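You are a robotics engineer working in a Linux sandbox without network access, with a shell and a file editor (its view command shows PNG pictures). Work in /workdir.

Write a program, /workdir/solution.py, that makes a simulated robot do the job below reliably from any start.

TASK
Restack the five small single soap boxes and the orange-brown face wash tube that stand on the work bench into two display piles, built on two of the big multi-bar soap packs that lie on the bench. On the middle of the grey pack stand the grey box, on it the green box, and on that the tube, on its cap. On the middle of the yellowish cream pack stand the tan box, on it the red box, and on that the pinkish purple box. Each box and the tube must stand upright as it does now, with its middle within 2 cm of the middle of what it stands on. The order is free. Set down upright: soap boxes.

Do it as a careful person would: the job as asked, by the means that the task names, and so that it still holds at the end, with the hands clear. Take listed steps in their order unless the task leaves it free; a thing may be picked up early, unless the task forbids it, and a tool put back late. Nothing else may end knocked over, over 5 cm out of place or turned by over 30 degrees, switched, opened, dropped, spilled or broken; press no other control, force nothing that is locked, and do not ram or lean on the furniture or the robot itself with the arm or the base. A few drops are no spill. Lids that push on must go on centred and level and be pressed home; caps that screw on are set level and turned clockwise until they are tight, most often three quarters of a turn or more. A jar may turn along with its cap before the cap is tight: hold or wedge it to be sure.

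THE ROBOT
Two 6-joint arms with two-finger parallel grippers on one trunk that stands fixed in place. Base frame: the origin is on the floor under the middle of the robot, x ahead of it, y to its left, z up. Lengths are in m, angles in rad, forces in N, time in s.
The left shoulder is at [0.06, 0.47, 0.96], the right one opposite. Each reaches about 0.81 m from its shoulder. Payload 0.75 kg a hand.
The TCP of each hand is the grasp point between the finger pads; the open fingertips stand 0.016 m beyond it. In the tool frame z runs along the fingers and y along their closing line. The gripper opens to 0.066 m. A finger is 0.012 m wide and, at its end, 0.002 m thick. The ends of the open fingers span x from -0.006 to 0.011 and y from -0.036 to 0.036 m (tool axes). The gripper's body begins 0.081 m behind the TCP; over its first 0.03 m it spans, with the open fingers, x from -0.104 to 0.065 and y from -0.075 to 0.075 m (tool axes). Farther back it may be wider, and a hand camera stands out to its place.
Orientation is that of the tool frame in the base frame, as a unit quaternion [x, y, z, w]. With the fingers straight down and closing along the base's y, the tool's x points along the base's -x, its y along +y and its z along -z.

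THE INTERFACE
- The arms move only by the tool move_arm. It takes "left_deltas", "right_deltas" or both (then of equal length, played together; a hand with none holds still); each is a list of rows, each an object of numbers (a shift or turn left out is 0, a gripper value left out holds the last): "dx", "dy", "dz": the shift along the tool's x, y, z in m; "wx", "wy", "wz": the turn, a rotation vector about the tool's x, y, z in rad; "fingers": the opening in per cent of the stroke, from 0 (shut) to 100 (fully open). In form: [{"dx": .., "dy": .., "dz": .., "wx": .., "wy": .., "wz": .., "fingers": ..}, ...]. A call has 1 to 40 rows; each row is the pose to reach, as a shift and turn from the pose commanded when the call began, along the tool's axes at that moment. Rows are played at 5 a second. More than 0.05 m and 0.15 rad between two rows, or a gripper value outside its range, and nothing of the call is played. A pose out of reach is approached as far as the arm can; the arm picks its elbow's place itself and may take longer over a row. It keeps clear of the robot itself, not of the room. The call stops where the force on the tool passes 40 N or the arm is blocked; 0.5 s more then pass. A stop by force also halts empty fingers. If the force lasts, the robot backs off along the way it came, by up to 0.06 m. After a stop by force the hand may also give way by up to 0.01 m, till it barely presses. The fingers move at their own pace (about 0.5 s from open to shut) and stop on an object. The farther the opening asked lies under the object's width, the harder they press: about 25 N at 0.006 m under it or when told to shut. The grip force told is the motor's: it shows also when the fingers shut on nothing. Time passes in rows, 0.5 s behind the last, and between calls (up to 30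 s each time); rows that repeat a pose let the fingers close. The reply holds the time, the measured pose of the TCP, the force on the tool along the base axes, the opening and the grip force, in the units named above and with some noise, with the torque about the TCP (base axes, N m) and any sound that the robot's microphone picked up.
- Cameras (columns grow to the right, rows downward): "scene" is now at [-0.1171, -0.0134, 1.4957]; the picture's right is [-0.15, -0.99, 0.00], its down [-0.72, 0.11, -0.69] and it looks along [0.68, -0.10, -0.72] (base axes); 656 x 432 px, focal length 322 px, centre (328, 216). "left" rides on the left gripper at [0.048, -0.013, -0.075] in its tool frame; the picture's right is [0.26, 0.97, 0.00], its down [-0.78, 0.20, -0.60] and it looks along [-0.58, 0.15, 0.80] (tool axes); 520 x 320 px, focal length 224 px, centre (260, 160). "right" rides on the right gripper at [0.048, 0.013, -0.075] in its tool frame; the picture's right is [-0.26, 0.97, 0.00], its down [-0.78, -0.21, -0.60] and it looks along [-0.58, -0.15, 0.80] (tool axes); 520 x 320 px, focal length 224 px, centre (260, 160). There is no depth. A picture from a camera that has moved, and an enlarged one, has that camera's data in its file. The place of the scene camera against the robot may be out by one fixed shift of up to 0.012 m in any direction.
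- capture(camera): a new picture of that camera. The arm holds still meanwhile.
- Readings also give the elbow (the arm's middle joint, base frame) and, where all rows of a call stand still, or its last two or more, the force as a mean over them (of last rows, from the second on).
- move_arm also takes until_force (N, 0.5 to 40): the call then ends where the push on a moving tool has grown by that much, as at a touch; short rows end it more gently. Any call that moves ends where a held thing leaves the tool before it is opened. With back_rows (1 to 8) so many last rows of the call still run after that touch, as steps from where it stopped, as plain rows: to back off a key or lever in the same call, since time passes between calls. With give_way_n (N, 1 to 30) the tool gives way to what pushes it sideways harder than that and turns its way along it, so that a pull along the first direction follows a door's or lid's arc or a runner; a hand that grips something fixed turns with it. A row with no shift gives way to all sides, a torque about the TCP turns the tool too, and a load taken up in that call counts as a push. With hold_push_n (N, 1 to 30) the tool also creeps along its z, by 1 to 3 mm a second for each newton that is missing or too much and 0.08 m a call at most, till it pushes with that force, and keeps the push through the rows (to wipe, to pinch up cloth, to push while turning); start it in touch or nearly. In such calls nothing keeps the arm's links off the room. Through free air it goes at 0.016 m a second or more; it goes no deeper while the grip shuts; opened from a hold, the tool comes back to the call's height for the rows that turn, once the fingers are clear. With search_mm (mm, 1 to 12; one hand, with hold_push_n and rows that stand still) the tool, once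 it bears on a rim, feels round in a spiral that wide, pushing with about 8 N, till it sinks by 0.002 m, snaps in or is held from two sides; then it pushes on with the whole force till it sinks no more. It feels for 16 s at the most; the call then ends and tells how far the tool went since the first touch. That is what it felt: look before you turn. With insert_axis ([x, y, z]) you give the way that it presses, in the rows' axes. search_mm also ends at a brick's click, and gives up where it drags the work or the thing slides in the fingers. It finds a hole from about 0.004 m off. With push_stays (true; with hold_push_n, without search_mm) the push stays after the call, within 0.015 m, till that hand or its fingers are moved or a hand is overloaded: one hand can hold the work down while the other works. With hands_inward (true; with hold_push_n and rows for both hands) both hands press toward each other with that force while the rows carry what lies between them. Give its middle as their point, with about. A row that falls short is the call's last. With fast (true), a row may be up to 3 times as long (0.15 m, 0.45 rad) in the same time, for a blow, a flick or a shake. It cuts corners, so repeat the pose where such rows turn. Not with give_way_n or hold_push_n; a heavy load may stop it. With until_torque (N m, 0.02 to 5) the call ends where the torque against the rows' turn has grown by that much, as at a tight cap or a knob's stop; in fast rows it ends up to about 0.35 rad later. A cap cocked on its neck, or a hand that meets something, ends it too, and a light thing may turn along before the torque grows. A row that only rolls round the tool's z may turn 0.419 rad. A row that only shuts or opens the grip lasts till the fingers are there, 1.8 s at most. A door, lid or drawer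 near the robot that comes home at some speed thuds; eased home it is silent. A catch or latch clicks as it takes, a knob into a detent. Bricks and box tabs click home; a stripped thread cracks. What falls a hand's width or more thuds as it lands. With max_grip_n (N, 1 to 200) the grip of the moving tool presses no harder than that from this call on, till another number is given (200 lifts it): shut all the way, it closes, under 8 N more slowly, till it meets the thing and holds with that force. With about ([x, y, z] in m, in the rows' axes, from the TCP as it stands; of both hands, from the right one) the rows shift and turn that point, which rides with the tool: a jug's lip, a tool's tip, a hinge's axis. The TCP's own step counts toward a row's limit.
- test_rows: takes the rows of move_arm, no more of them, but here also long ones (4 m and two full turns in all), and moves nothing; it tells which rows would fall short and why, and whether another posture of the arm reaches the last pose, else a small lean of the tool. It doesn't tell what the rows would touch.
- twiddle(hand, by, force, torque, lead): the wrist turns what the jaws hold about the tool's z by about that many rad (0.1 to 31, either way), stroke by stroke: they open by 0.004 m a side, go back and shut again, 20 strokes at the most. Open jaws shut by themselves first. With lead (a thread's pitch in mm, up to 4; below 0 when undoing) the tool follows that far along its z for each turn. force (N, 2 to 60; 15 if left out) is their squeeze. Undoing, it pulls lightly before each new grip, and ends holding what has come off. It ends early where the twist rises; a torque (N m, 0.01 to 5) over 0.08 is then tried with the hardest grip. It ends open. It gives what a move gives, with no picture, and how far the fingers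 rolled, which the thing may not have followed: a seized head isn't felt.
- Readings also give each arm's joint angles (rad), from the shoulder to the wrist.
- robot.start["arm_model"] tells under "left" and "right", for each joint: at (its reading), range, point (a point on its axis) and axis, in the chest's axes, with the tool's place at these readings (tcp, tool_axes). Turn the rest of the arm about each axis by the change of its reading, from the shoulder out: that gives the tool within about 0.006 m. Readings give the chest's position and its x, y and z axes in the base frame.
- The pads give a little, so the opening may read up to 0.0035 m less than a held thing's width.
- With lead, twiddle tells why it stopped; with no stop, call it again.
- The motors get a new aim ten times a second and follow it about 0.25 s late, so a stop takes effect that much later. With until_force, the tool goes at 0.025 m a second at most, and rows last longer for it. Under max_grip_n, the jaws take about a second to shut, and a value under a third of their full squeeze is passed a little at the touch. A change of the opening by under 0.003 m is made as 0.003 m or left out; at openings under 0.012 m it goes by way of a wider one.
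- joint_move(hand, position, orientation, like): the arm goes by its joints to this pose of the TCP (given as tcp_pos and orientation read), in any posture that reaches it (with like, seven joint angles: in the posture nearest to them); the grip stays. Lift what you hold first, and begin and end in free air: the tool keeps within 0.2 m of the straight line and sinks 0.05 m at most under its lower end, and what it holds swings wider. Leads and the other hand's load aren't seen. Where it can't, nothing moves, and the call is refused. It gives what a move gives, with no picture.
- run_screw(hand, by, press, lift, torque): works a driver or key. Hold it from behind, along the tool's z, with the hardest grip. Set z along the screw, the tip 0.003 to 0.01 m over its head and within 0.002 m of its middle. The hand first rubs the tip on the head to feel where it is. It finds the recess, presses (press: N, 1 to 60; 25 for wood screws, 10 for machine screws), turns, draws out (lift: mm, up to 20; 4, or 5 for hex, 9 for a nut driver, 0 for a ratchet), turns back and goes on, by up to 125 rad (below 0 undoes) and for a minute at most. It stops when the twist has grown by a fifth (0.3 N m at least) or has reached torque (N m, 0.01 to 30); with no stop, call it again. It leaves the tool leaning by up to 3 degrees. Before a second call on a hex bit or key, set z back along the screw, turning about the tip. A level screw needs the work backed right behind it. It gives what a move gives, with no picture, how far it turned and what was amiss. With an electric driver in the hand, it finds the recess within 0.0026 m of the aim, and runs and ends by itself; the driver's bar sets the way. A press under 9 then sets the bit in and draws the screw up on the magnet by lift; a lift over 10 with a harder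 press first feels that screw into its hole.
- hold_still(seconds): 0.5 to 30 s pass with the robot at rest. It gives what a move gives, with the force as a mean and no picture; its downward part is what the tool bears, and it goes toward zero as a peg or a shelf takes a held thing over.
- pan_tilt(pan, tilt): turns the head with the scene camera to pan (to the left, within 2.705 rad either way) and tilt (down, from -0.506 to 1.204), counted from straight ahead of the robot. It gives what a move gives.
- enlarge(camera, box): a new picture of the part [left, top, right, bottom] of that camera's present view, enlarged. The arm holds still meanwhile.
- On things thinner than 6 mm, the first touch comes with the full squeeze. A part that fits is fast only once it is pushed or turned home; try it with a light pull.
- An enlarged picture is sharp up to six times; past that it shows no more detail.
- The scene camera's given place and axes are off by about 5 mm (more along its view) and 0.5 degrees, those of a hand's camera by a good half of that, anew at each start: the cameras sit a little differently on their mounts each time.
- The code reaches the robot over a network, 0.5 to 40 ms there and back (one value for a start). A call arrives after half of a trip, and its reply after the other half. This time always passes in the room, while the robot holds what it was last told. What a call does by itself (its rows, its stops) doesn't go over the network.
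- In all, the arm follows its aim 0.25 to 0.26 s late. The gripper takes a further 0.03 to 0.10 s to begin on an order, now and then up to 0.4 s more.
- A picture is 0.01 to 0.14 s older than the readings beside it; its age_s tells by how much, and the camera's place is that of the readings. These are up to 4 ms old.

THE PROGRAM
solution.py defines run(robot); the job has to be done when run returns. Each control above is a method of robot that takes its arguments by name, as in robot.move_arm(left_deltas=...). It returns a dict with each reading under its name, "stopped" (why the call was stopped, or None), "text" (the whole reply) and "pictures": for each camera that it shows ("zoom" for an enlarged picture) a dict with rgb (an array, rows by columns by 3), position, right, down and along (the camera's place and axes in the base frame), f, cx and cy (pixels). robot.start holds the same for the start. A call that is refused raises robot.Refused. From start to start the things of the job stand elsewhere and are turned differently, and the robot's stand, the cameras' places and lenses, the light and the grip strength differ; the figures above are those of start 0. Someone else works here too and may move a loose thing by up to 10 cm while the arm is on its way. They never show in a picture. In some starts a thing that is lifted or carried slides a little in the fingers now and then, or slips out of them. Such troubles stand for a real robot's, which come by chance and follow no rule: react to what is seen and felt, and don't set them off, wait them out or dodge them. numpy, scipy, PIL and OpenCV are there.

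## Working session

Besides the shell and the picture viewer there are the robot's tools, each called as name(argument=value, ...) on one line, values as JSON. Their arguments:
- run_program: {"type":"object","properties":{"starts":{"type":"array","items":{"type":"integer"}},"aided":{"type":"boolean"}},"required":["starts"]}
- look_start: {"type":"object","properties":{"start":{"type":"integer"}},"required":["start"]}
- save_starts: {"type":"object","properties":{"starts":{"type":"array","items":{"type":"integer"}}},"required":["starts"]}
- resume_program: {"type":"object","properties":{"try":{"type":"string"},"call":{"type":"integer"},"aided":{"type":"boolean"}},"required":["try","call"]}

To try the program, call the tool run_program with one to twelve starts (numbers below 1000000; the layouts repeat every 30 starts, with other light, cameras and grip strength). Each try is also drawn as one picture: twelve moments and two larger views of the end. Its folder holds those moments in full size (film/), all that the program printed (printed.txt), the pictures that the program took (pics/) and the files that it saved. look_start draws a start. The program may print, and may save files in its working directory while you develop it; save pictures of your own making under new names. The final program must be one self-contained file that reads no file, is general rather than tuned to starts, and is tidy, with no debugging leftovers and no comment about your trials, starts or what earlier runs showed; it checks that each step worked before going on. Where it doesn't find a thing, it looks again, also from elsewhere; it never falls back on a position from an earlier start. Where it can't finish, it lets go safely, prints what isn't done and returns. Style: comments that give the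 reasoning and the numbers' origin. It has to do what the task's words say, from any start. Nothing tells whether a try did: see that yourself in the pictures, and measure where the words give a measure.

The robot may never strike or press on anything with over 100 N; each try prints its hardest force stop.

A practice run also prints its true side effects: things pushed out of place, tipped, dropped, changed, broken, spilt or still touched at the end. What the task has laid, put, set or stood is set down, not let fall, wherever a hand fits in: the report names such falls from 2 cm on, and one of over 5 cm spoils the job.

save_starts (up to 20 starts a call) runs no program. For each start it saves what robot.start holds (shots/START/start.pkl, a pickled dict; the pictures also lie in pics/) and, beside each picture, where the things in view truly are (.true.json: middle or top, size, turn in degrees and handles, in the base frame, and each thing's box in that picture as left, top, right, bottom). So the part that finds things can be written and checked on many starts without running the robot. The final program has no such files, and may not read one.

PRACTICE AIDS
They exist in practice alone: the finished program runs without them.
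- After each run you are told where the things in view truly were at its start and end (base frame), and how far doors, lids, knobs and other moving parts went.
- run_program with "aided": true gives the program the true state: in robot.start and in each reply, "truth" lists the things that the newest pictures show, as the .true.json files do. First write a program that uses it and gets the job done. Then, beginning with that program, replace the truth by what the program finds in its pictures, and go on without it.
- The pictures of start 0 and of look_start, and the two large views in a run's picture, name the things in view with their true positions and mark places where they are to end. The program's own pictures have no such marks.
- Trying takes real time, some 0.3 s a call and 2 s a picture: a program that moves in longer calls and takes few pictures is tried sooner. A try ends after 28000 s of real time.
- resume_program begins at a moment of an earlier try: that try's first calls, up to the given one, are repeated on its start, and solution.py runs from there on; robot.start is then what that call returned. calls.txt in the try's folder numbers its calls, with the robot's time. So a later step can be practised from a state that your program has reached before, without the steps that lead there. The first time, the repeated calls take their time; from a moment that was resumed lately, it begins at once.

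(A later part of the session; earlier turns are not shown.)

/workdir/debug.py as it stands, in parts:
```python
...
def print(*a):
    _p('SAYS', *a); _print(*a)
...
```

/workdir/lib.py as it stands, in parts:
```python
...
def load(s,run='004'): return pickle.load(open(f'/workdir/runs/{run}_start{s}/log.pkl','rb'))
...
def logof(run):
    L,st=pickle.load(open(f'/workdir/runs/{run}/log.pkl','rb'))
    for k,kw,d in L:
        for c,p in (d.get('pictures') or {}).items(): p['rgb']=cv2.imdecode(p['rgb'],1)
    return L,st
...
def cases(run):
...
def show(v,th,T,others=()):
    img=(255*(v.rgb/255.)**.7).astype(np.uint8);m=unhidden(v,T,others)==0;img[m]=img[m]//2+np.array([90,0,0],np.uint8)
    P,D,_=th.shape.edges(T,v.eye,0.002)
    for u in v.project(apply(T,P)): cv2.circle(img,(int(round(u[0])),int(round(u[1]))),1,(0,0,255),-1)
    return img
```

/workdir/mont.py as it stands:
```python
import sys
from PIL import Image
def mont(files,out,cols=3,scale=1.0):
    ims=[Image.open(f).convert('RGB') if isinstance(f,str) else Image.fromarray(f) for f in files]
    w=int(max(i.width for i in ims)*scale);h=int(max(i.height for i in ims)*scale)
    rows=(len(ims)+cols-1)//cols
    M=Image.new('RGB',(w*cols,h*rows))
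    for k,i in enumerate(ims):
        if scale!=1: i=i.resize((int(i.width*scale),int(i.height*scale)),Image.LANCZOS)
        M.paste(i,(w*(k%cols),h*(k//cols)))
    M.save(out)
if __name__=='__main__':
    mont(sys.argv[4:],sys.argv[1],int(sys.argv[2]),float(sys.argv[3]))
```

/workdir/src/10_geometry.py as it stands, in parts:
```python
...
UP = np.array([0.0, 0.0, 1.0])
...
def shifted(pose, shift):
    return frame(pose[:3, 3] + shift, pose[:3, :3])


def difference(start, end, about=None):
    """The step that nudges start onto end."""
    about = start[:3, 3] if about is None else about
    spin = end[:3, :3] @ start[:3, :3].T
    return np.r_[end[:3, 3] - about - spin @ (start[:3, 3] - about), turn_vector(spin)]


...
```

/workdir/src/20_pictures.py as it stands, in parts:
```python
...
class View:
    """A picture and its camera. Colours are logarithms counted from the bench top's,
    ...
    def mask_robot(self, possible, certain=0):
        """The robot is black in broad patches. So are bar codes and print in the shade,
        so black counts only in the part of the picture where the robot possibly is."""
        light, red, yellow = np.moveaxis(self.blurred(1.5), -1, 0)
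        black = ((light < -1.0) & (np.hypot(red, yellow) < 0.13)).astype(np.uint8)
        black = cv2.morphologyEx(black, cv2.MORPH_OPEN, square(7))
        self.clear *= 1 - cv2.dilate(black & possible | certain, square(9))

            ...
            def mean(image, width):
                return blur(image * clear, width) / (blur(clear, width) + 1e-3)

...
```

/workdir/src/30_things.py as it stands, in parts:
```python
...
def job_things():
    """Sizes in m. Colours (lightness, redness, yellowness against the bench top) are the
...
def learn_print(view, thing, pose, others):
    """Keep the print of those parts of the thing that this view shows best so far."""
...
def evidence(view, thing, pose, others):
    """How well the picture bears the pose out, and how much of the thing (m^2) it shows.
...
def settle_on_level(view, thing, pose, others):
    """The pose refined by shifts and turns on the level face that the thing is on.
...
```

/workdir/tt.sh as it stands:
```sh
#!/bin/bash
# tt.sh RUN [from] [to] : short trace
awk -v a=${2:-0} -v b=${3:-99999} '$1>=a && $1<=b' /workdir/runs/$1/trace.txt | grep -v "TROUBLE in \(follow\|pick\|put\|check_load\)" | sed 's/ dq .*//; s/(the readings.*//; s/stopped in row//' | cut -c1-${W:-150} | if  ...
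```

```bash
cd /workdir; cat src/70_job.py
```

```text
# ---------------------------------------------------------------- the job

PILES = (("grey pack", "grey box", "green box", "tube"), ("cream pack", "tan box", "red box", "purple box"))
CENTRED = 0.012     # of the 2 cm allowed; the rest is left for the error of seeing it
Plan = namedtuple("Plan", "cost hand thing grasp opening stands stand")


def rests_on(thing, support):
    """The thing's distance from the support's middle if it is on top of it, else None."""
    if thing is support or thing.pose is None or support.pose is None:
        return None
    foot = thing.position[2] - rest_height(thing, thing.pose[:3, :3])
    top = support.position[2] + rest_height(support, -support.pose[:3, :3])
    off = norm((thing.position - support.position)[:2])
    return off if abs(foot - top) < 0.012 and off < 0.075 else None


def stands_on(thing, support):
    off = rests_on(thing, support)
    return off is not None and off < CENTRED and tilt(thing.pose) < 0.1


def dearer(plan, cost):
    return plan._replace(cost=plan.cost + cost)


def cheapest(plans):
    return min(plans, key=lambda plan: plan.cost)


class Job:
    def __init__(self, robot):
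        self.scene = Scene(robot, [Arm(robot, side) for side in ("left", "right")])
        self.hands = [Hand(arm, self.scene) for arm in self.scene.arms]
        self.piles = [[self.scene.things[name] for name in pile] for pile in PILES]
        self.setbacks = 0       # troubles since the last move that worked
        self.tried = []         # the plans begun since then
        self.moves = Counter()  # how often each thing has been moved

    def resting_on(self, support):
        return [thing for thing, _ in self.scene.placed() if rests_on(thing, support) is not None]

    def open_steps(self):
        """(level, thing, support) for the lowest thing of each pile that isn't in its place."""
        steps = [next(((level, thing, support) for level, (support, thing) in enumerate(zip(pile, pile[1:]))
                       if not stands_on(thing, support)), None) for pile in self.piles]
        return [step for step in steps if step]

    def pile_stands(self, thing, support, above=0.0):
        """Poses on or above the support's middle, and their costs: a box is steadiest in line with a box."""
        yaws = np.arange(48) * np.pi / 24
        middle = support.position + UP * ((support.size[2] + thing.size[2]) / 2 + above)
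        stands = nudge(frame(middle, support.pose[:3, :3]), slide(np.c_[0 * yaws, 0 * yaws, yaws]))
        return stands, np.abs(np.sin(yaws)) * (thing.is_box and support.is_box)

    def bench_stands(self, thing, rests=(np.eye(3),), claimed=()):
        """Poses on bare parts of the bench, out of the way of the piles and of the claimed balls,
        and their costs."""
        scene = self.scene
        places = grid(np.arange(0.28, 0.62, 0.03), np.arange(-0.56, 0.57, 0.04), [BENCH_Z + 0.01])
        room = np.minimum(scene.look_up(distance_transform_edt(scene.on_bench) * CELL, places),
                          scene.look_up(scene.clutter, places))
        for other, where in scene.obstacles(thing):
            room = np.minimum(room, distance_to(other, where, places) - 0.03 * other.is_pack)
        cost = 30 * short_of(0.11, room) + 3 * norm((places - thing.position)[:, :2])
        for points, radii in claimed:
            apart = points - places[:, None]
            apart[..., 2] = np.maximum(apart[..., 2] - thing.size[2], 0)
            cost += 60 * short_of(0.07, (norm(apart) - radii).min(1))
        cost[room < 0.065] = np.inf
        chosen = peaks(-cost, places, 14 // len(rests), 0.055)
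        yaws = np.arange(12) * np.pi / 6
        stands = [frame((*places[index, :2], BENCH_Z + rest_height(thing, rest)), turn(yaw * UP) @ rest)
                  for index in chosen for rest in rests for yaw in yaws]
        return np.reshape(stands, (-1, 4, 4)), np.repeat(cost[chosen], len(rests) * len(yaws))

    def plan(self, thing, stands, hands, without=None):
        """The least awkward way to bring the thing from where it is to one of the stands,
        supposing that without were out of the way."""
        others = [pair for pair in self.scene.obstacles(thing) if pair[0] is not without]
        grasps, best = grasps_of(thing), Plan(np.inf, None, thing, None, None, stands, None)
        for hand in hands:
            take = hand.planner.costs(thing, thing.pose[None], grasps, others)[0] + grasps[2]
            for tried in self.tried:        # what has just failed is not done the same way again
                if tried.hand is hand and tried.thing is thing:
                    take += 3 * (np.linalg.norm(grasps[0] - tried.grasp, axis=(1, 2)) < 0.5)
            usable = np.flatnonzero(np.isfinite(take))
            leave = hand.planner.costs(thing, stands[0], [column[usable] for column in grasps], others, True)
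            total = take[usable] + leave + stands[1][:, None]
            if total.min(initial=np.inf) < best.cost:
                row, column = np.unravel_index(total.argmin(), total.shape)
                best = Plan(total.min(), hand, thing, grasps[0][usable[column]], grasps[1][usable[column]],
                            stands, stands[0][row])
        return best

    def by_way_of(self, thing, stopovers, goals):
        """A move to one of the stopovers, with the cost of taking the thing on to the goals included."""
        grasps, others = grasps_of(thing), self.scene.obstacles(thing)
        onward = np.full(len(stopovers[0]), np.inf)
        for hand in self.hands:
            leave = hand.planner.costs(thing, goals[0], grasps, others, True) + goals[1][:, None] + grasps[2]
            leave = leave.min(0, initial=np.inf)
            usable = np.flatnonzero(leave < leave.min() + 12)
            take = hand.planner.costs(thing, stopovers[0], [column[usable] for column in grasps], others)
            onward = np.minimum(onward, (take + leave[usable]).min(1, initial=np.inf))
        return self.plan(thing, (stopovers[0], stopovers[1] + onward), self.hands)

    def claims(self, but):
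        """Balls over the room that the hands will need to take up the boxes that are still to be piled."""
        claimed = []
        for pack, *things in self.piles:
            for level, thing in enumerate(things):
                loose = thing.is_box and thing is not but and thing.pose is not None and on_bench(thing)
                if loose and pack.pose is not None:
                    goals = self.pile_stands(thing, pack, level * thing.size[2])
                    plan = self.plan(thing, goals, self.hands, but)
                    if np.isfinite(plan.cost):
                        poses = [pose @ plan.grasp @ frame((0, 0, -back))
                                 for pose in (thing.pose, plan.stand) for back in (0, BACK)]
                        _, points, radii = plan.hand.arm.body(np.array(poses), STROKE)
                        claimed.append((points.reshape(-1, 3), np.tile(radii, len(poses))))
        return claimed

    def aside(self, thing):
        """A move that stands the thing on the bench, or first what lies on it. A hand turns a
        thing by a quarter at most, so a box that lies flat or upside down is stood on end first,
        and a tube whose cap points the wrong way is laid down the other way round."""
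        for other in self.resting_on(thing):
            return self.aside(other)
        stands = self.bench_stands(thing, claimed=self.claims(thing))
        plan = self.plan(thing, stands, self.hands)
        if np.isfinite(plan.cost):
            return plan
        return self.by_way_of(thing, self.bench_stands(thing, thing.rests[1]), stands)

    def next_move(self, thing, support):
        """Straight to the pile if that is easy; else by way of the bench, with a new grasp;
        else whatever is in the way is set aside. Each extra move costs, the more so if repeated."""
        for other in self.resting_on(thing) + self.resting_on(support):
            if other is not thing:
                return self.aside(other)
        goals = self.pile_stands(thing, support)
        plans = [self.plan(thing, goals, self.hands)]
        if plans[0].cost > 7:
            upright = tilt(thing.pose) < 0.3
            plan = self.by_way_of(thing, self.bench_stands(thing), goals) if upright else self.aside(thing)
            plans.append(dearer(plan, 3 + 2 * self.moves[thing]))
        for other, _ in self.scene.placed(thing):
            least, movable = cheapest(plans).cost, on_bench(other) and not other.is_pack
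            if least > 12 and movable and norm(other.position - thing.position) < 0.25:
                freed = self.plan(thing, goals, self.hands, other).cost + 5 + 4 * self.moves[other]
                if freed < least:
                    plans.append(dearer(self.aside(other), freed))
        return cheapest(plans)

    def fetch(self, steps):
        """Take up the thing that is best moved next. Low levels go first, so that the arms
        need not pass tall piles, and the tube, which topples easily, comes last."""
        plans = []
        for _, thing, support in sorted(steps, key=lambda step: (step[1].is_tube, step[0])):
            enough = plans and plans[0].cost < (np.inf if thing.is_tube else 5)
            if thing.pose is not None and support.pose is not None and not enough:
                plans.append(dearer(self.next_move(thing, support), 4 * len(plans)))
        if not plans or not np.isfinite(cheapest(plans).cost):
            raise Trouble("nothing that is left can be found and reached")
        plan = cheapest(plans)
        hand, thing = plan.hand, plan.thing
        try:
            heading, looks = heading_of(thing.pose @ plan.grasp), ((0, 0.4), (0.6, 0.7), (-0.6, 0.7))
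            if not any(hand.look_at(thing, heading + swing, lean) for swing, lean in looks):
                hand.looks = 0
                raise Trouble(f"the hand's camera does not show the {thing.name} in its place")
            better = self.plan(thing, plan.stands, [hand])      # that look has cleared up the clutter
            plan = better if np.isfinite(better.cost) else plan
        finally:
            self.tried.append(plan)
        hand.pick(thing, plan.grasp, plan.opening)
        self.moves[thing] += 1
        return plan

    def deliver(self, hand, stands):
        """Set the load down on the best of the stands for the way it now sits in the fingers."""
        thing = hand.load
        for _ in range(4):
            grasp = np.linalg.inv(hand.held)[None], np.array([hand.arm.width + 0.022]), np.zeros(1)
            others = self.scene.obstacles(thing)
            costs = hand.planner.costs(thing, stands[0], grasp, others, True)[:, 0] + stands[1]
            if not np.isfinite(costs).any():
                raise Awkward(f"the {thing.name} can't be set down there as it is held")
            stand = stands[0][costs.argmin()]
            if hand.carry(stand):
                self.scene.check_near(stand[:3, 3], NEAR, thing)
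                return hand.put(stand)
        raise Trouble(f"the {thing.name} keeps sliding")

    def unload(self, hand):
        """A load left over from trouble goes on to its pile if it can, else to the bench.
        If that has failed too, it is over a bare place by now, and is set down by touch."""
        thing = hand.load
        if self.setbacks > 4:
            return hand.abandon()
        hand.check_load()
        self.scene.refresh(thing)
        for _, due, support in self.open_steps():
            free = support.pose is not None and self.resting_on(support) in ([], [thing])
            if due is thing and free and self.setbacks < 3:
                with suppress(Awkward):
                    return self.deliver(hand, self.pile_stands(thing, support))
        for rests in thing.rests:
            with suppress(Awkward):
                return self.deliver(hand, self.bench_stands(thing, rests))
        hand.abandon()

    def begin(self):
        """Draw the hands out of the head's view, high over everything, and find the things."""
        for hand in self.hands:
            hand.arm.anchor()
            hand.arm.straight(hand.home, 0.03, learn=False)
        self.scene.aim_head()
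        self.scene.first_survey()

    def step(self):
        """One move of one thing. True if there was nothing left to do."""
        if self.scene.filled is None:
            self.begin()
        for hand in self.hands:
            hand.withdraw()
            if hand.load is not None:
                self.unload(hand)
                hand.withdraw()
        self.scene.refresh()
        if not self.open_steps():
            return True
        for hand in self.hands:
            hand.true_up()
            for thing in self.scene.missing():
                with suppress(Trouble):
                    hand.seek(thing)
            hand.withdraw()
        if self.open_steps():
            plan = self.fetch(self.open_steps())
            self.deliver(plan.hand, plan.stands)
        return False

    def give_up(self):
        for hand in self.hands:
            with suppress(Exception):       # one hand's trouble must not leave the other holding on
                if hand.load is not None and hand.arm.width >= EMPTY:
                    hand.abandon()
                hand.withdraw()
        for pile in self.piles:
            for support, thing in zip(pile, pile[1:]):
                if not stands_on(thing, support):
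                    print(f"Not done: the {thing.name} is not seen to stand on the {support.name}.")

    def run(self):
        for _ in range(40):     # six moves do it if nothing is in the way and nothing slips
            try:
                if self.step():
                    print("Both piles stand.")
                    return
                self.setbacks, self.tried = 0, []
            except Exception as trouble:    # a refused call or a useless picture is trouble as well
                print(f"Trouble: {trouble}.")
                self.setbacks += 1
                if self.setbacks > 6:
                    break
        self.give_up()


def run(robot):
    Job(robot).run()
```

```bash
cd /workdir; cat t45.py; cat debug.py | head -120; W=170 ./tt.sh 020_start84 180 200
```

```text
from lib import *
import sys
run,name=sys.argv[1],sys.argv[2]; L=logof(run)[0]; ims=[]
for n,(k,kw,d) in enumerate(L,1):
    if k=='enlarge' and int(sys.argv[3])<=n<=int(sys.argv[4]):
        p=d['pictures']['zoom']; v=View(p)
        for t in d['truth']:
            if t['name']==TRUE[name] and p['f']>1200 and np.abs(v.project(np.array(t['centre']))-v.size/2).max()<70:
                im=p['rgb'].copy(); cv2.putText(im,str(n),(5,30),0,1,(255,0,0),2); ims.append(im)
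mont(ims[:12],'pics/a.png',4,0.6)


# ======== practice-only instrumentation ========
import pickle as _pk, time as _tm, traceback as _tb
_run = run
cv2.setNumThreads(1)
_TRUE={'dusty rose soap pack':'grey pack','dusty lemon soap pack':'cream pack','menthol soap box':'grey box','aloe soap box':'green box','clay face wash tube':'tube','shea soap box':'tan box','tulsi soap box':'red box','honey soap box':'purple box'}
np.set_printoptions(suppress=True, linewidth=200, precision=1)
class _Rec:
    def __init__(s, robot):
        s.r, s.start, s.Refused, s.log, s.truth, s.t, s.n, s.npic = robot, robot.start, robot.Refused, [], {}, 0, 0, 0
    def __getattr__(s, k):
        def f(**kw):
            r = getattr(s.r, k)(**kw); s.n += 1; s.t = r.get('t', s.t)
            if r.get('pictures'): s.npic += 1
            for t in r.get('truth', []) or []:
                if t['name'] in _TRUE and r.get('pictures'):
                    n = _TRUE[t['name']]; old = s.truth.get(n); s.truth[n] = t
                    if old and n not in _G.get('busy', ()) and np.abs(np.subtract(old['centre'], t['centre'])).max() > 0.0025:
                        _p('!! truth: %s moved %s -> %s yaw %s->%s tilt %s' % (n, old['centre'], t['centre'], old['yaw'], t['yaw'], t['tilt']))
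            d = {a: v for a, v in r.items() if a not in ('text',)}
            if d.get('pictures'):
                d['pictures'] = {c: dict(p, rgb=cv2.imencode('.jpg', np.ascontiguousarray(p['rgb']), [1, 95])[1]) for c, p in d['pictures'].items()}
            s.log.append((k, kw, d))
            if r.get('stopped'): _p('!! stopped', r['stopped'])
            return r
        return f
_G = {}
_OUT = []
def _p(*a):
    line = ' '.join(map(str, ('%3d %5.1f' % (_G['R'].n, _G['R'].t),) + a)); _OUT.append(line)
    open('trace.txt', 'w').write('\n'.join(_OUT) + '\n')
_print = print
def print(*a):
    _p('SAYS', *a); _print(*a)
def _f(d): return '[%.1f %.1f %.1f|%.1f %.1f %.1f]' % (*(d[:3] * 1e3), *np.degrees(d[3:]))
def _tr(th):
    t = _G['R'].truth.get(th.name)
    if t is None or th.pose is None: return ''
    return 'err %s tilt %s/%.1f' % ((th.position - t['centre']) * 1e3 - _G.get('off', 0), t['tilt'], np.degrees(tilt(th.pose)))
def _wrap(cls, name, before, after):
    o = getattr(cls, name) if isinstance(cls, type) else cls[name]
    def f(*a, **k):
        b = before(*a, **k) if before else None
        try: r = o(*a, **k)
        except Trouble as e:
            _p('TROUBLE in', name, e, _G.get('ag')); raise
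        if after: after(b, r, *a, **k)
        return r
    if isinstance(cls, type): setattr(cls, name, f)
    else: cls[name] = f
def _ev(b, r, view, thing, *a):
    _G.update(ag='b%.2f a%.0f' % (r[0], r[1] * 1e4)); _G.setdefault('all', {})[thing.name] = '%s%.2f/%.0f' % (thing.name[:4] + thing.name[-1], r[0], r[1] * 1e4)
_wrap(globals(), 'evidence', None, _ev)
def _surveyed(b, r, s):
    T = _G['R'].truth; E = [(t.position - T[n]['centre']) * 1e3 for n, t in s.things.items() if n in T and t.pose is not None]
    if E: _G['off'] = np.mean(E, 0) * [1, 1, 0]
    _p('survey', {n: None if t.pose is None else np.round(t.position[:2], 3).tolist() for n, t in s.things.items()}, _G.get('off'))
_wrap(Scene, 'first_survey', None, _surveyed)
_wrap(Scene, 'still_there', None, lambda b, r, s, th: (r < 0.6 or 'v' in _FLAGS) and _p('  still', th.name, _G['ag'], _tr(th)))
_wrap(Hand, 'sight', lambda s, *a, **k: (_G.update(all={}), s.arm.pose)[1], lambda b, r, s, th, *a, **k: _p('  sight' if r else '  MISS', th.name, _f(difference(b, s.arm.pose)), *_G['all'].values(), *(('dq', np.degrees(s.arm.errors[:6]), s.arm.errors[6:] * 1e3) if k.get('wide') else ())))
_wrap(Hand, 'check_load', lambda s: (_G.update(ag=''), s.held)[1], lambda b, r, s, *a, **k: _p('  load', _f(difference(b, s.held, np.zeros(3))), _G['ag'], 'w%.1f' % (s.arm.width * 1e3), _tr(s.load)))
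_wrap(Hand, 'watch_load', lambda s, *a: s.arm.pose @ s.held, lambda b, r, s, *a: _p('  watch', _f(difference(b, s.load.pose)), _G['ag'], _tr(s.load), s.load.position * 1e3))
_wrap(Hand, 'pick', lambda s, th, g, o: (_G.update(busy=[th.name]), _p('PICK', s.arm.side, th.name, 'lean %.0f' % np.degrees(np.arccos(-(th.pose @ g)[2, 2])), 'head %.0f' % np.degrees(np.arctan2(-(th.pose @ g)[0, 1], (th.pose @ g)[1, 1])), g[:3, 3] * 1e3, o)), None)
_wrap(Hand, 'put', lambda s, st, *a: _p('PUT', st[:3, 3] * 1e3), None)
_wrap(Hand, 'let_go', lambda s: _p('  letgo', _f(difference(s.load.pose, s.arm.pose @ s.held))), lambda b, r, s: (_G['R'].truth.pop(_G['busy'][0], None) if _G.get('busy') else 0, _G.update(busy=[])))
_wrap(Job, 'next_move', None, lambda b, r, s, th, su: _p('plan', th.name, '->', r.thing.name, '%.1f' % r.cost, len(r.stands[0])))
_wrap(globals(), 'recognise', None, lambda b, r, *a: _G.setdefault('sc', []).append(r[0]))
_wrap(Scene, 'find_again', lambda *a: _G.update(sc=[0]), lambda b, r, s, th, *a: _p('  find', th.name, '%.2f' % max(_G['sc']), 'known' if th.way_up_known else 'UNKNOWN', _tr(th), _G['R'].truth.get(th.name, {}).get('centre'), _G['R'].truth.get(th.name, {}).get('tilt')))
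_wrap(Arm, 'follow', None, lambda b, r, s, poses, learn=True: 'm' in _FLAGS and _p('    move', len(poses), 'miss', _f(difference(poses[-1], s.pose)), 'sag', s.sag * 1e3, 'play', s.play * 1e3, '' if learn else 'CONTACT'))
_CASES = []
def _case(name):
    def before(view, thing, *a):
        a = [[(o.name, w) for o, w in x] if isinstance(x, list) else x for x in a]
        _CASES.append((name, _G['R'].n, view.pose.copy(), view.white, np.packbits(view.clear > 0), thing.name, thing.print.astype(np.float16), thing.sharpness.astype(np.float16), a))
    _wrap(globals(), name, before, None)
for _n in ('track', 'track_in_hand'): _case(_n)
_step = Job.step
def _dropping(job):
    try: return _dropping_(job)
    except Trouble: raise
    except Exception: _p('BUG', _tb.format_exc()); _print(_tb.format_exc()); raise
def _dropping_(job):
    if 'd' in _FLAGS and job.scene.filled is None:
        job.begin()
        for h in job.hands: h.true_up(); h.withdraw()
        rng = np.random.default_rng(int(abs(job.scene.things['tube'].position[0]) * 1e6))
        for name in _DROPS:
          try:
            th = job.scene.things[name]; st = job.bench_stands(th); st = st[0], st[1] + 10 * np.abs(np.abs(st[0][:, 1, 3]) - 0.35)
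            plan = job.plan(th, st, job.hands); h = plan.hand; _G['R'].truth.pop(name, None)
            if h is None: continue
            h.look_at(th, heading_of(th.pose @ plan.grasp)); h.pick(th, plan.grasp, plan.opening); h.carry(plan.stand)
            best = None
            for yaw in rng.permutation(12) * np.pi / 6:
              for spin in np.array([[1.0, 0, 0], [-1.0, 0, 0]] + [[0, 1, 0], [0, -1, 0]] * th.is_tube) * (0.75 if th.is_box else 0.5):
                stand = nudge(plan.stand, np.r_[0, 0, 0, 0, 0, yaw]); P = nudge(stand, np.r_[0, 0, 0, stand[:3, :3] @ spin]); P[2, 3] = BENCH_Z + rest_height(th, P[:3, :3]) + 0.012
                goal = P @ np.linalg.inv(h.held); st, pts, rad = h.arm.body(np.array([goal, shifted(goal, 0.04 * UP), goal @ frame((0, 0, -BACK))]), STROKE)
                if best is None and st.max() < 0.8 and h.planner.gaps(pts, rad, job.scene.placed(th))[0].min() > 0.006 and h.planner.route(h.arm.pose, shifted(goal, 0.04 * UP), th, h.held) is not None: best = goal
            if best is None: h.put(plan.stand)
            else:
                h.arm.follow(h.route(shifted(best, 0.04 * UP))); h.arm.straight(best); h.arm.grip(STROKE); h.load = None
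                h.arm.straight(h.arm.pose @ frame((0, 0, -0.09))); job.scene.robot.hold_still(seconds=1.0)
            _G.update(busy=[]); _p('DROPPED', name); th.pose = shifted(plan.stand, 0 * UP)
            h.withdraw(); job.scene.refresh()
          except Trouble as e: _p('drop trouble', e); h.withdraw(); job.scene.refresh()
    return _step(job)
Job.step = _dropping
_DROPS = ('tan box', 'grey box', 'tube')
def run(robot):
    R = _G['R'] = _Rec(robot); t0 = _tm.time()
    try: _run(R)
    except Exception: print(_tb.format_exc())
    _p('real %.0f s, cpu %.0f s, pictures %d, mem %d' % (_tm.time() - t0, _tm.process_time(), R.npic, __import__('resource').getrusage(0).ru_maxrss / 1024))
    if _G['R'].truth: _p('END', {n: (t['centre'], t['tilt']) for n, t in R.truth.items()})
    _pk.dump(_CASES, open('cases.pkl', 'wb'))
    _pk.dump((R.log, {k: v for k, v in robot.start.items() if k != 'pictures'}), open('log.pkl', 'wb'))
181 173.8 PUT [ 586.8  131.5 1004.5]
182 173.8   watch [0.1 0.1 0.7|-0.0 -0.1 0.0] b1.22 a70 err [-0.1  0.1 -0.3] tilt 3/3.6 [ 588.9  131.7 1057.7]
185 177.7   load [-0.1 0.2 0.1|-0.0 0.5 0.0] b1.10 a24 w36.2 err [-0.1 -0.7 -1.1] tilt 1/0.3
186 177.7   watch [-0.2 0.1 0.7|-0.1 -0.1 0.0] b1.11 a69 err [-0.3 -0.7 -0.3] tilt 1/0.2 [ 586.7  131.9 1025.7]
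189 180.3   load [0.0 -0.6 0.1|-0.0 0.3 -0.0] b1.06 a24 w36.2 err [-0.7 -1.   0.7] tilt 1/0.2
191 180.3   still grey box b0.15 a90 err [ 0.8 -0.  -0.5] tilt 0/0.0
191 180.3 SAYS Trouble: the grey box is no longer where it was.
192 180.3   load [0.3 0.0 0.3|0.0 -0.1 -0.0] b1.06 a24 w36.2 err [-0.7 -1.   0.3] tilt 1/0.1
199 180.3   still grey box b0.15 a92 err [ 0.8 -0.  -0.5] tilt 0/0.0
```

```bash
cd /workdir; cat src/10_geometry.py | head -60; cat src/20_pictures.py
```

```text
"""Restack five soap boxes and a face wash tube into two piles on two soap packs.

Seeing    The things' sizes and colours are known. The head's camera finds each by its colours,
          fits its outline in an enlarged picture and learns its print, by which any camera
          then tracks it. Whatever else is on the bench is mapped as clutter.
Moving    The arms' readings are some degrees off and their joints stick. Each hand's camera
          measures the first against the things, and the commands make up for the second.
Planning  Each move gets the arm, grasp and way that leave the most room. A thing that can't
          go straight to its pile is first stood on the bench and taken anew.
Checking  The head looks over all things before each move, and at their neighbours before
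          each touch; a load is checked all along its way. After any trouble the hands draw
          back, and the job goes on from what the cameras then show.

Lengths are in m and angles in rad. A pose is a 4 x 4 matrix in the base frame; a step is a
shift and a rotation vector. A box's x runs along it, its y across it and its z to its top.
"""
from collections import Counter, namedtuple
from contextlib import suppress

import cv2
import numpy as np
from scipy.ndimage import distance_transform_edt, map_coordinates
from scipy.optimize import least_squares
from scipy.spatial.transform import Rotation


class Trouble(Exception):
    """A step did not work out; the job takes a fresh look and plans again."""


class Awkward(Trouble):
    """A load sits in the fingers so that it can't be set down where it should."""


# ---------------------------------------------------------------- geometry

UP = np.array([0.0, 0.0, 1.0])
BENCH_Z = 0.85                          # height of the bench top
BENCH_X, BENCH_Y = (0.20, 0.76), (-0.70, 0.70)   # where the arms can reach it


def turn(vector):
    """Rotation matrix (or a stack of them) of a rotation vector."""
    return Rotation.from_rotvec(vector).as_matrix()


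def turn_vector(matrix):
    return Rotation.from_matrix(matrix).as_rotvec()


def frame(position, axes=np.eye(3)):
    pose = np.eye(4)
    pose[:3, :3], pose[:3, 3] = axes, position
    return pose


def apply(pose, points):
    """Points carried by a pose, or by each pose of a stack."""
    return points @ np.swapaxes(pose[..., :3, :3], -1, -2) + pose[..., None, :3, 3]

# ---------------------------------------------------------------- pictures

def blur(image, sigma):
    return cv2.GaussianBlur(image, (0, 0), max(sigma, 0.3))


def sample(image, pixels):
    """The image's values at an array of (column, row) places."""
    flat = pixels.reshape(-1, 2).astype(np.float32)
    count = len(flat)
    flat = np.resize(flat, (count // 1024 + 1, 1024, 2))    # remap takes no very long rows
    values = cv2.remap(image, flat, None, cv2.INTER_LINEAR, borderMode=cv2.BORDER_REPLICATE)
    return values.reshape((-1,) + image.shape[2:])[:count].reshape(pixels.shape[:-1] + image.shape[2:])


def square(side):
    return np.ones((max(1, int(side)),) * 2, np.uint8)


# Logarithms of red, green and blue to lightness, redness and yellowness.
OPPONENT = np.array([[1 / 3, 1, 0.5], [1 / 3, -1, 0.5], [1 / 3, 0, -1]], np.float32)


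class View:
    """A picture and its camera. Colours are logarithms counted from the bench top's,
    which takes out the light and the camera's brightness and colour cast."""

    def __init__(self, picture, correction=np.eye(4), white=None):
        axes = np.array([picture["right"], picture["down"], picture["along"]]).T
        self.pose = correction @ frame(picture["position"], Rotation.from_matrix(axes).as_matrix())
        self.focal = picture["f"]
        self.centre = np.array([picture["cx"], picture["cy"]]) - 0.5
        self.size = np.array(picture["rgb"].shape[1::-1])
        colour = np.log(picture["rgb"].astype(np.float32) + 12) @ OPPONENT   # 12 tames dark grain
        self.white = self.bench_colour(colour) if white is None else white
        self.colour = colour - self.white
        self.clear = np.ones(self.size[::-1], np.float32)       # 0 where the robot is in the way
        self.cache = {}

    @property
    def eye(self):
        return self.pose[:3, 3]

    def project(self, points):
        local = (points - self.eye) @ self.pose[:3, :3]
        return local[..., :2] / np.maximum(local[..., 2:], 1e-3) * self.focal + self.centre

    def scale(self, point):
        """Pixels to a metre at that point."""
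        return self.focal / max((point - self.eye) @ self.pose[:3, 2], 0.03)

    def holds(self, pixels):
        return ((pixels > 2) & (pixels < self.size - 3)).all(-1)

    def bench_colour(self, colour):
        """Most of the bench is bare, and lighter than what stands on it or hides it."""
        pixels = self.project(grid(np.arange(0.3, 0.7, 0.01), np.arange(-0.6, 0.6, 0.01), [BENCH_Z]))
        pixels = pixels[self.holds(pixels)]
        values = sample(colour, pixels) if len(pixels) > 50 else colour.reshape(-1, 3)
        return np.median(values[values[:, 0] >= np.median(values[:, 0])], axis=0)

    def blurred(self, sigma):
        key = round(np.log2(max(sigma, 0.5)) * 4)
        if key not in self.cache:
            self.cache[key] = blur(self.colour, 2 ** (key / 4))
        return self.cache[key]

    def hull(self, points):
        """The polygon around the points in the picture."""
        return cv2.convexHull(np.clip(self.project(points), -1e4, 1e4).astype(np.int32))

    def discs(self, middles, radii):
        """A picture that is 1 on these balls."""
        image = np.zeros(self.size[::-1], np.uint8)
        for middle, radius in zip(middles, radii):
            column, row = np.clip(self.project(middle), -1e4, 1e4).astype(int)
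            cv2.circle(image, (column, row), int(radius * self.scale(middle)), 1, -1)
        return image

    def mask_robot(self, possible, certain=0):
        """The robot is black in broad patches. So are bar codes and print in the shade,
        so black counts only in the part of the picture where the robot possibly is."""
        light, red, yellow = np.moveaxis(self.blurred(1.5), -1, 0)
        black = ((light < -1.0) & (np.hypot(red, yellow) < 0.13)).astype(np.uint8)
        black = cv2.morphologyEx(black, cv2.MORPH_OPEN, square(7))
        self.clear *= 1 - cv2.dilate(black & possible | certain, square(9))

    def detail(self, sigma):
        """Lightness at the scale of sigma pixels, less shading, in units of its local contrast."""
        key = ("detail", round(np.log2(max(sigma, 0.7)) * 4))
        if key not in self.cache:
            sigma, clear = 2 ** (key[1] / 4), self.clear

            def mean(image, width):
                return blur(image * clear, width) / (blur(clear, width) + 1e-3)

            band = mean(self.colour[..., 0], sigma) - mean(self.colour[..., 0], 3 * sigma)
            self.cache[key] = clear * band / np.sqrt(mean(band ** 2, 4 * sigma) + 0.015 ** 2)
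        return self.cache[key]

    def features(self, scale):
        """Colour and busyness of print, both over about 3 mm at scale pixels to a metre."""
        if "features" not in self.cache:
            band = (self.blurred(0.0008 * scale) - self.blurred(0.0025 * scale))[..., 0]
            self.cache["features"] = np.dstack([self.blurred(0.003 * scale),
                                                np.sqrt(blur(band ** 2, 0.003 * scale))])
        return self.cache["features"]

    def bare(self, scale):
        """1 where the picture shows bare bench: pale, grey and unprinted."""
        light, red, yellow, busy = np.moveaxis(self.features(scale), -1, 0)
        return ((light > -0.35) & (np.hypot(red, yellow) < 0.05) & (busy < 0.035)).astype(np.uint8)


def contrast(step):
    """Size of a colour step; hue counts more, as shadows leave it alone."""
    return np.sqrt(step[..., 0] ** 2 + 3 * (step[..., 1:] ** 2).sum(-1))
```

```bash
cd /workdir; export OMP_NUM_THREADS=1 OPENBLAS_NUM_THREADS=1; W=170 ./tt.sh 020_start84 120 240; python t45.py 020_start84 "grey box" 150 215; cat lib.py
```

```text
122 121.9   sight tan box [-0.0 -0.0 -0.1|-0.0 0.0 0.0] tan x1.14/24
124 123.2   load [0.3 -0.1 -0.5|-0.1 -0.2 0.1] b1.11 a24 w36.2 err [ 0.2 -1.   0. ] tilt 0/0.3
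126 125.1   load [-0.1 0.2 0.3|-0.0 0.0 0.0] b1.09 a24 w36.2 err [ 0.5 -1.3 -0.2] tilt 1/0.5
128 128.7   load [-0.4 -0.1 0.7|0.0 2.2 -0.0] b1.03 a24 w36.2 err [ 0.7  0.5 -0.9] tilt 2/1.7
129 128.7 PUT [491.  -95.2 937.5]
130 128.7   watch [-0.1 -0.3 0.3|-0.0 -0.0 0.1] b1.15 a71 err [ 0.6  0.2 -0.5] tilt 2/1.7 [490.7 -94.2 993.5]
132 131.4   load [0.3 -0.2 0.0|-0.0 -0.2 0.0] b1.04 a24 w36.2 err [ 0.2 -0.  -0.8] tilt 1/0.7
133 131.4   watch [-0.9 0.0 0.7|0.0 0.1 0.0] b0.99 a70 err [-0.6  0.  -0.1] tilt 1/0.6 [489.4 -96.4 957.9]
135 133.2   load [0.2 0.4 -0.2|0.0 0.1 -0.0] b1.02 a24 w36.2 err [-0.1  0.1  0.3] tilt 0/0.6
137 133.2   watch [-0.7 0.1 0.5|-0.0 0.1 0.0] b0.98 a72 err [-0.7  0.3  0.8] tilt 0/0.6 [489.3 -95.2 943.8]
140 137.4   letgo [1.7 1.0 1.3|0.9 -0.2 -0.7]
155 146.3 plan green box -> green box 4.8 48
160 153.9   sight green box [0.3 0.0 -0.6|0.1 0.1 -0.1] greex1.04/33 tan x1.05/24 creak0.63/99 greyk0.76/94 greyx0.59/7
160 153.9 PICK left green box lean 38 head -90 [18.  0.  0.] 0.066
165 157.9   sight green box [0.0 -0.2 -0.2|0.0 0.0 -0.0] greex1.08/57
167 160.1   sight green box [0.0 -0.0 -0.1|0.0 0.0 -0.0] greex1.17/35
171 163.7   sight green box [-0.1 -0.0 -0.0|-0.0 0.0 -0.0] greex1.28/24
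173 165.5   load [-0.4 0.8 -0.9|-0.4 -0.1 0.2] b1.12 a24 w36.2 err [-0.3  0.3 -0.3] tilt 0/0.4
175 167.5   load [0.0 -0.0 -0.6|-0.0 -0.3 0.0] b1.13 a24 w36.2 err [-0.8 -0.   0.4] tilt 0/0.3
177 170.6   load [-0.2 0.3 0.4|-0.0 0.6 0.0] b1.36 a23 w36.2 err [-0.5 -0.5 -0.1] tilt 0/0.7
179 173.8   load [0.2 0.1 1.6|-0.0 3.4 0.0] b1.10 a23 w36.2 err [-0.2 -1.  -0.9] tilt 3/3.7
181 173.8 PUT [ 586.8  131.5 1004.5]
182 173.8   watch [0.1 0.1 0.7|-0.0 -0.1 0.0] b1.22 a70 err [-0.1  0.1 -0.3] tilt 3/3.6 [ 588.9  131.7 1057.7]
185 177.7   load [-0.1 0.2 0.1|-0.0 0.5 0.0] b1.10 a24 w36.2 err [-0.1 -0.7 -1.1] tilt 1/0.3
186 177.7   watch [-0.2 0.1 0.7|-0.1 -0.1 0.0] b1.11 a69 err [-0.3 -0.7 -0.3] tilt 1/0.2 [ 586.7  131.9 1025.7]
189 180.3   load [0.0 -0.6 0.1|-0.0 0.3 -0.0] b1.06 a24 w36.2 err [-0.7 -1.   0.7] tilt 1/0.2
191 180.3   still grey box b0.15 a90 err [ 0.8 -0.  -0.5] tilt 0/0.0
191 180.3 SAYS Trouble: the grey box is no longer where it was.
192 180.3   load [0.3 0.0 0.3|0.0 -0.1 -0.0] b1.06 a24 w36.2 err [-0.7 -1.   0.3] tilt 1/0.1
199 180.3   still grey box b0.15 a92 err [ 0.8 -0.  -0.5] tilt 0/0.0
222 180.3   find grey box 0.81 known err [ 1.7  0.2 -1.3] tilt 0/0.0 [0.59, 0.121, 0.941] 0
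224 204.3   load [-0.0 -0.1 -1.0|0.0 -1.0 -0.0] b1.17 a24 w36.2 err [0.1 0.3 1.2] tilt 1/0.8
226 206.8   load [-0.3 0.4 -0.0|-0.0 -0.2 0.0] b1.17 a24 w36.2 err [ 0.5 -0.2  0.6] tilt 1/1.0
227 206.8 PUT [460.  520.  881.7]
228 206.8   watch [-0.8 0.5 -0.4|0.1 0.0 0.0] b1.16 a73 err [-0.3  0.3  1.1] tilt 1/0.9 [458.7 518.8 939.1]
230 209.5   load [0.1 -0.0 0.2|-0.0 0.1 0.0] b1.15 a24 w36.2 err [0.1 0.5 0.6] tilt 1/0.5
231 209.5   watch [-1.1 -0.5 0.3|-0.0 0.1 -0.0] b1.02 a72 err [-1.   0.1  1. ] tilt 1/0.6 [459.  520.6 901. ]
233 211.2   load [0.1 -0.4 -0.3|0.0 0.5 -0.0] b1.12 a24 w36.2 err [-1.3  0.7  0.8] tilt 0/0.6
234 211.2   watch [-0.7 -0.4 0.4|-0.1 0.1 0.0] b1.04 a72 err [-1.9  0.3  1.2] tilt 0/0.5 [459.1 520.9 889.2]
238 215.9   letgo [1.3 -1.1 1.2|-0.3 -0.5 0.4]
import glob,pickle
for _f in sorted(glob.glob('/workdir/src/[0-9]*.py')): exec(compile(open(_f).read(),_f,'exec'))
from mont import mont
def load(s,run='004'): return pickle.load(open(f'/workdir/runs/{run}_start{s}/log.pkl','rb'))
def tframe(t): return frame(t['centre'],turn([0,0,np.radians(t['yaw'])]))
def draw(view,shape,T,img,col=(0,255,0)):
    P,D,_=shape.edges(T,view.eye,0.002)
    for u,v in view.project(apply(T,P)):
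        if 0<=u<img.shape[1]-1 and 0<=v<img.shape[0]-1: img[int(round(v)),int(round(u))]=col
    return img
TRUE={'grey pack':'dusty rose soap pack','cream pack':'dusty lemon soap pack','grey box':'menthol soap box','green box':'aloe soap box','tube':'clay face wash tube','tan box':'shea soap box','red box':'tulsi soap box','purple box':'honey soap box'}
def mosaic(pics):
    x0=[int(round(pics[0]['cx']-p['cx'])) for p in pics]
    rgb=np.zeros((pics[0]['rgb'].shape[0],x0[-1]+656,3),np.uint8)
    for p,x in zip(pics,x0): rgb[:,x:x+656]=p['rgb']
    return dict(pics[0],rgb=rgb)
def logof(run):
    L,st=pickle.load(open(f'/workdir/runs/{run}/log.pkl','rb'))
    for k,kw,d in L:
        for c,p in (d.get('pictures') or {}).items(): p['rgb']=cv2.imdecode(p['rgb'],1)
    return L,st
def pics(run,ns,out='pics/a.png',cols=3,scale=.7,gamma=.8):
    L,_=logof(run);mont([(255*(list(L[n-1][2]['pictures'].values())[0]['rgb']/255.)**gamma).astype(np.uint8) for n in ns],out,cols,scale)
def cases(run):
    L,_=logof(run);out=[]
    for name,n,pose,white,balls,tn,pr,sh,a in pickle.load(open(f'/workdir/runs/{run}/cases.pkl','rb')):
        TH=job_things();th=TH[tn];th.print=pr.astype(np.float32);th.sharpness=sh.astype(float)
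        d=L[n-1][2];p=list(d['pictures'].values())[0];v=View(p,white=white,balls=balls);v.pose=pose;v.rgb=p['rgb']
        a=[[(TH[o],w) for o,w in x] if isinstance(x,list) else x for x in a]
        t=[t for t in d.get('truth',[]) if t['name']==TRUE[tn]]
        out.append((name,n,v,th,a,t[0] if t else None))
    return out
def show(v,th,T,others=()):
    img=(255*(v.rgb/255.)**.7).astype(np.uint8);m=unhidden(v,T,others)==0;img[m]=img[m]//2+np.array([90,0,0],np.uint8)
    P,D,_=th.shape.edges(T,v.eye,0.002)
    for u in v.project(apply(T,P)): cv2.circle(img,(int(round(u[0])),int(round(u[1]))),1,(0,0,255),-1)
    return img
```

View /workdir/pics/a.png

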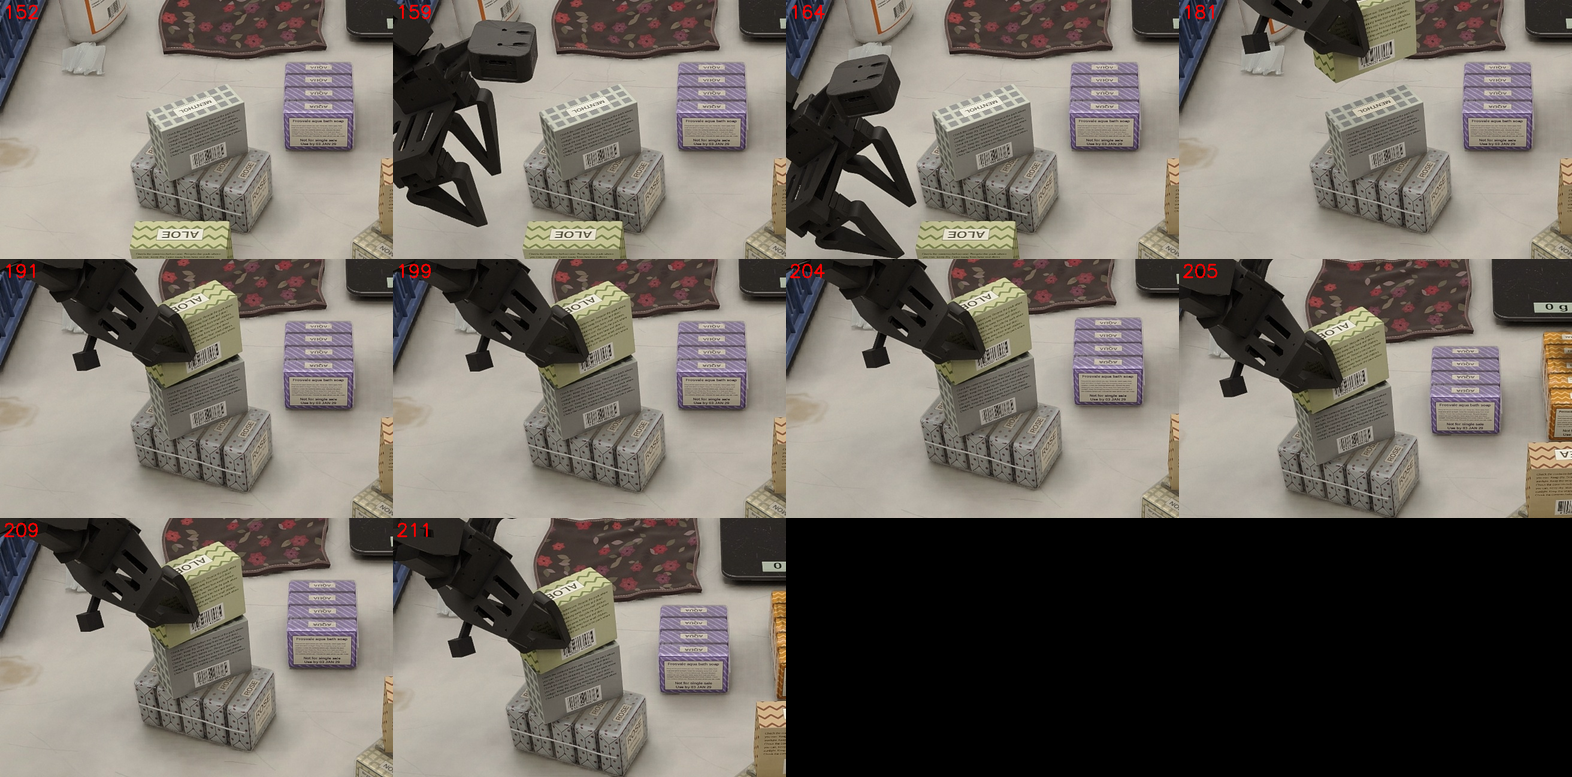

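```bash
cd /workdir; export OMP_NUM_THREADS=1 OPENBLAS_NUM_THREADS=1; cat > t47.py <<'E'
from lib import *
run='020_start84'
L,_=logof(run)
C=pickle.load(open(f'/workdir/runs/{run}/cases.pkl','rb'))
for c in C:
    if c[5]=='grey box': print(c[0],c[1],(c[7]>0).mean().round(2))
g=[c for c in C if c[5]=='grey box'][-1]
TH=job_things(); th=TH['grey box']; th.print=g[6].astype(np.float32); th.sharpness=g[7].astype(float)
# the green box's track at 186 holds the other things' poses and the head's correction
c=[c for c in C if c[1]==186][0]
oth={n:w for x in c[8] if isinstance(x,list) for n,w in x}
p=L[185][2]['pictures']['zoom']; corr=c[2]@np.linalg.inv(View(p).pose)
green=shifted(c[8][0],-0.013*UP)
print(oth['grey box'])
def V(n):
    p=L[n-1][2]['pictures']['zoom']; v=View(p,corr,c[3]); v.rgb=p['rgb']; v.mask_robot(np.ones(v.size[::-1],np.uint8)*0+ (np.arange(v.size[1])[:,None]<200).astype(np.uint8)); return v
ims=[]
for n in (152,164,181,191):
    v=V(n); others=[(TH[k],w) for k,w in oth.items() if k!='grey box']+[(TH['green box'],green)]*(n==191)
    P=oth['grey box']; Q=settle_on_level(v,th,P,others)
    print(n,np.round(evidence(v,th,P,others),4),np.round(evidence(v,th,Q,others),4),np.round(difference(P,Q)*1e3,1))
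    if n==152: learn_print(v,th,Q,others)
    ims.append(show(v,th,Q,others))
mont(ims,'pics/a.png',2,1)
E
python t47.py
```

```text
track 36 0.4
track 44 0.4
track 54 0.5
track 64 0.6
track 68 0.6
track 70 0.6
track 72 0.6
track_in_hand 74 0.6
track_in_hand 76 0.6
track_in_hand 78 0.6
track_in_hand 80 0.6
track 83 0.6
track_in_hand 85 0.6
track 86 0.6
track_in_hand 88 0.6
track 90 0.6
[[-5.28123807e-01 -8.49167383e-01 -2.75869773e-06  5.86875564e-01]
 [ 8.49167383e-01 -5.28123807e-01 -1.71572056e-06  1.31561515e-01]
 [-9.82277162e-15 -3.24870901e-06  1.00000000e+00  9.40500285e-01]
 [ 0.00000000e+00  0.00000000e+00  0.00000000e+00  1.00000000e+00]]
152 [0.883 0.009] [0.888 0.009] [-0.1 -0.1 -0.  -0.   0.   0.7]
164 [0.8817 0.009 ] [0.8835 0.009 ] [-0.1 -0.1 -0.  -0.   0.   0.1]
181 [0.8809 0.009 ] [0.8823 0.009 ] [ 0.  -0.  -0.  -0.   0.   0.8]
191 [0.4996 0.0067] [0.5006 0.0067] [-0.2 -0.  -0.  -0.   0.   1.2]
```

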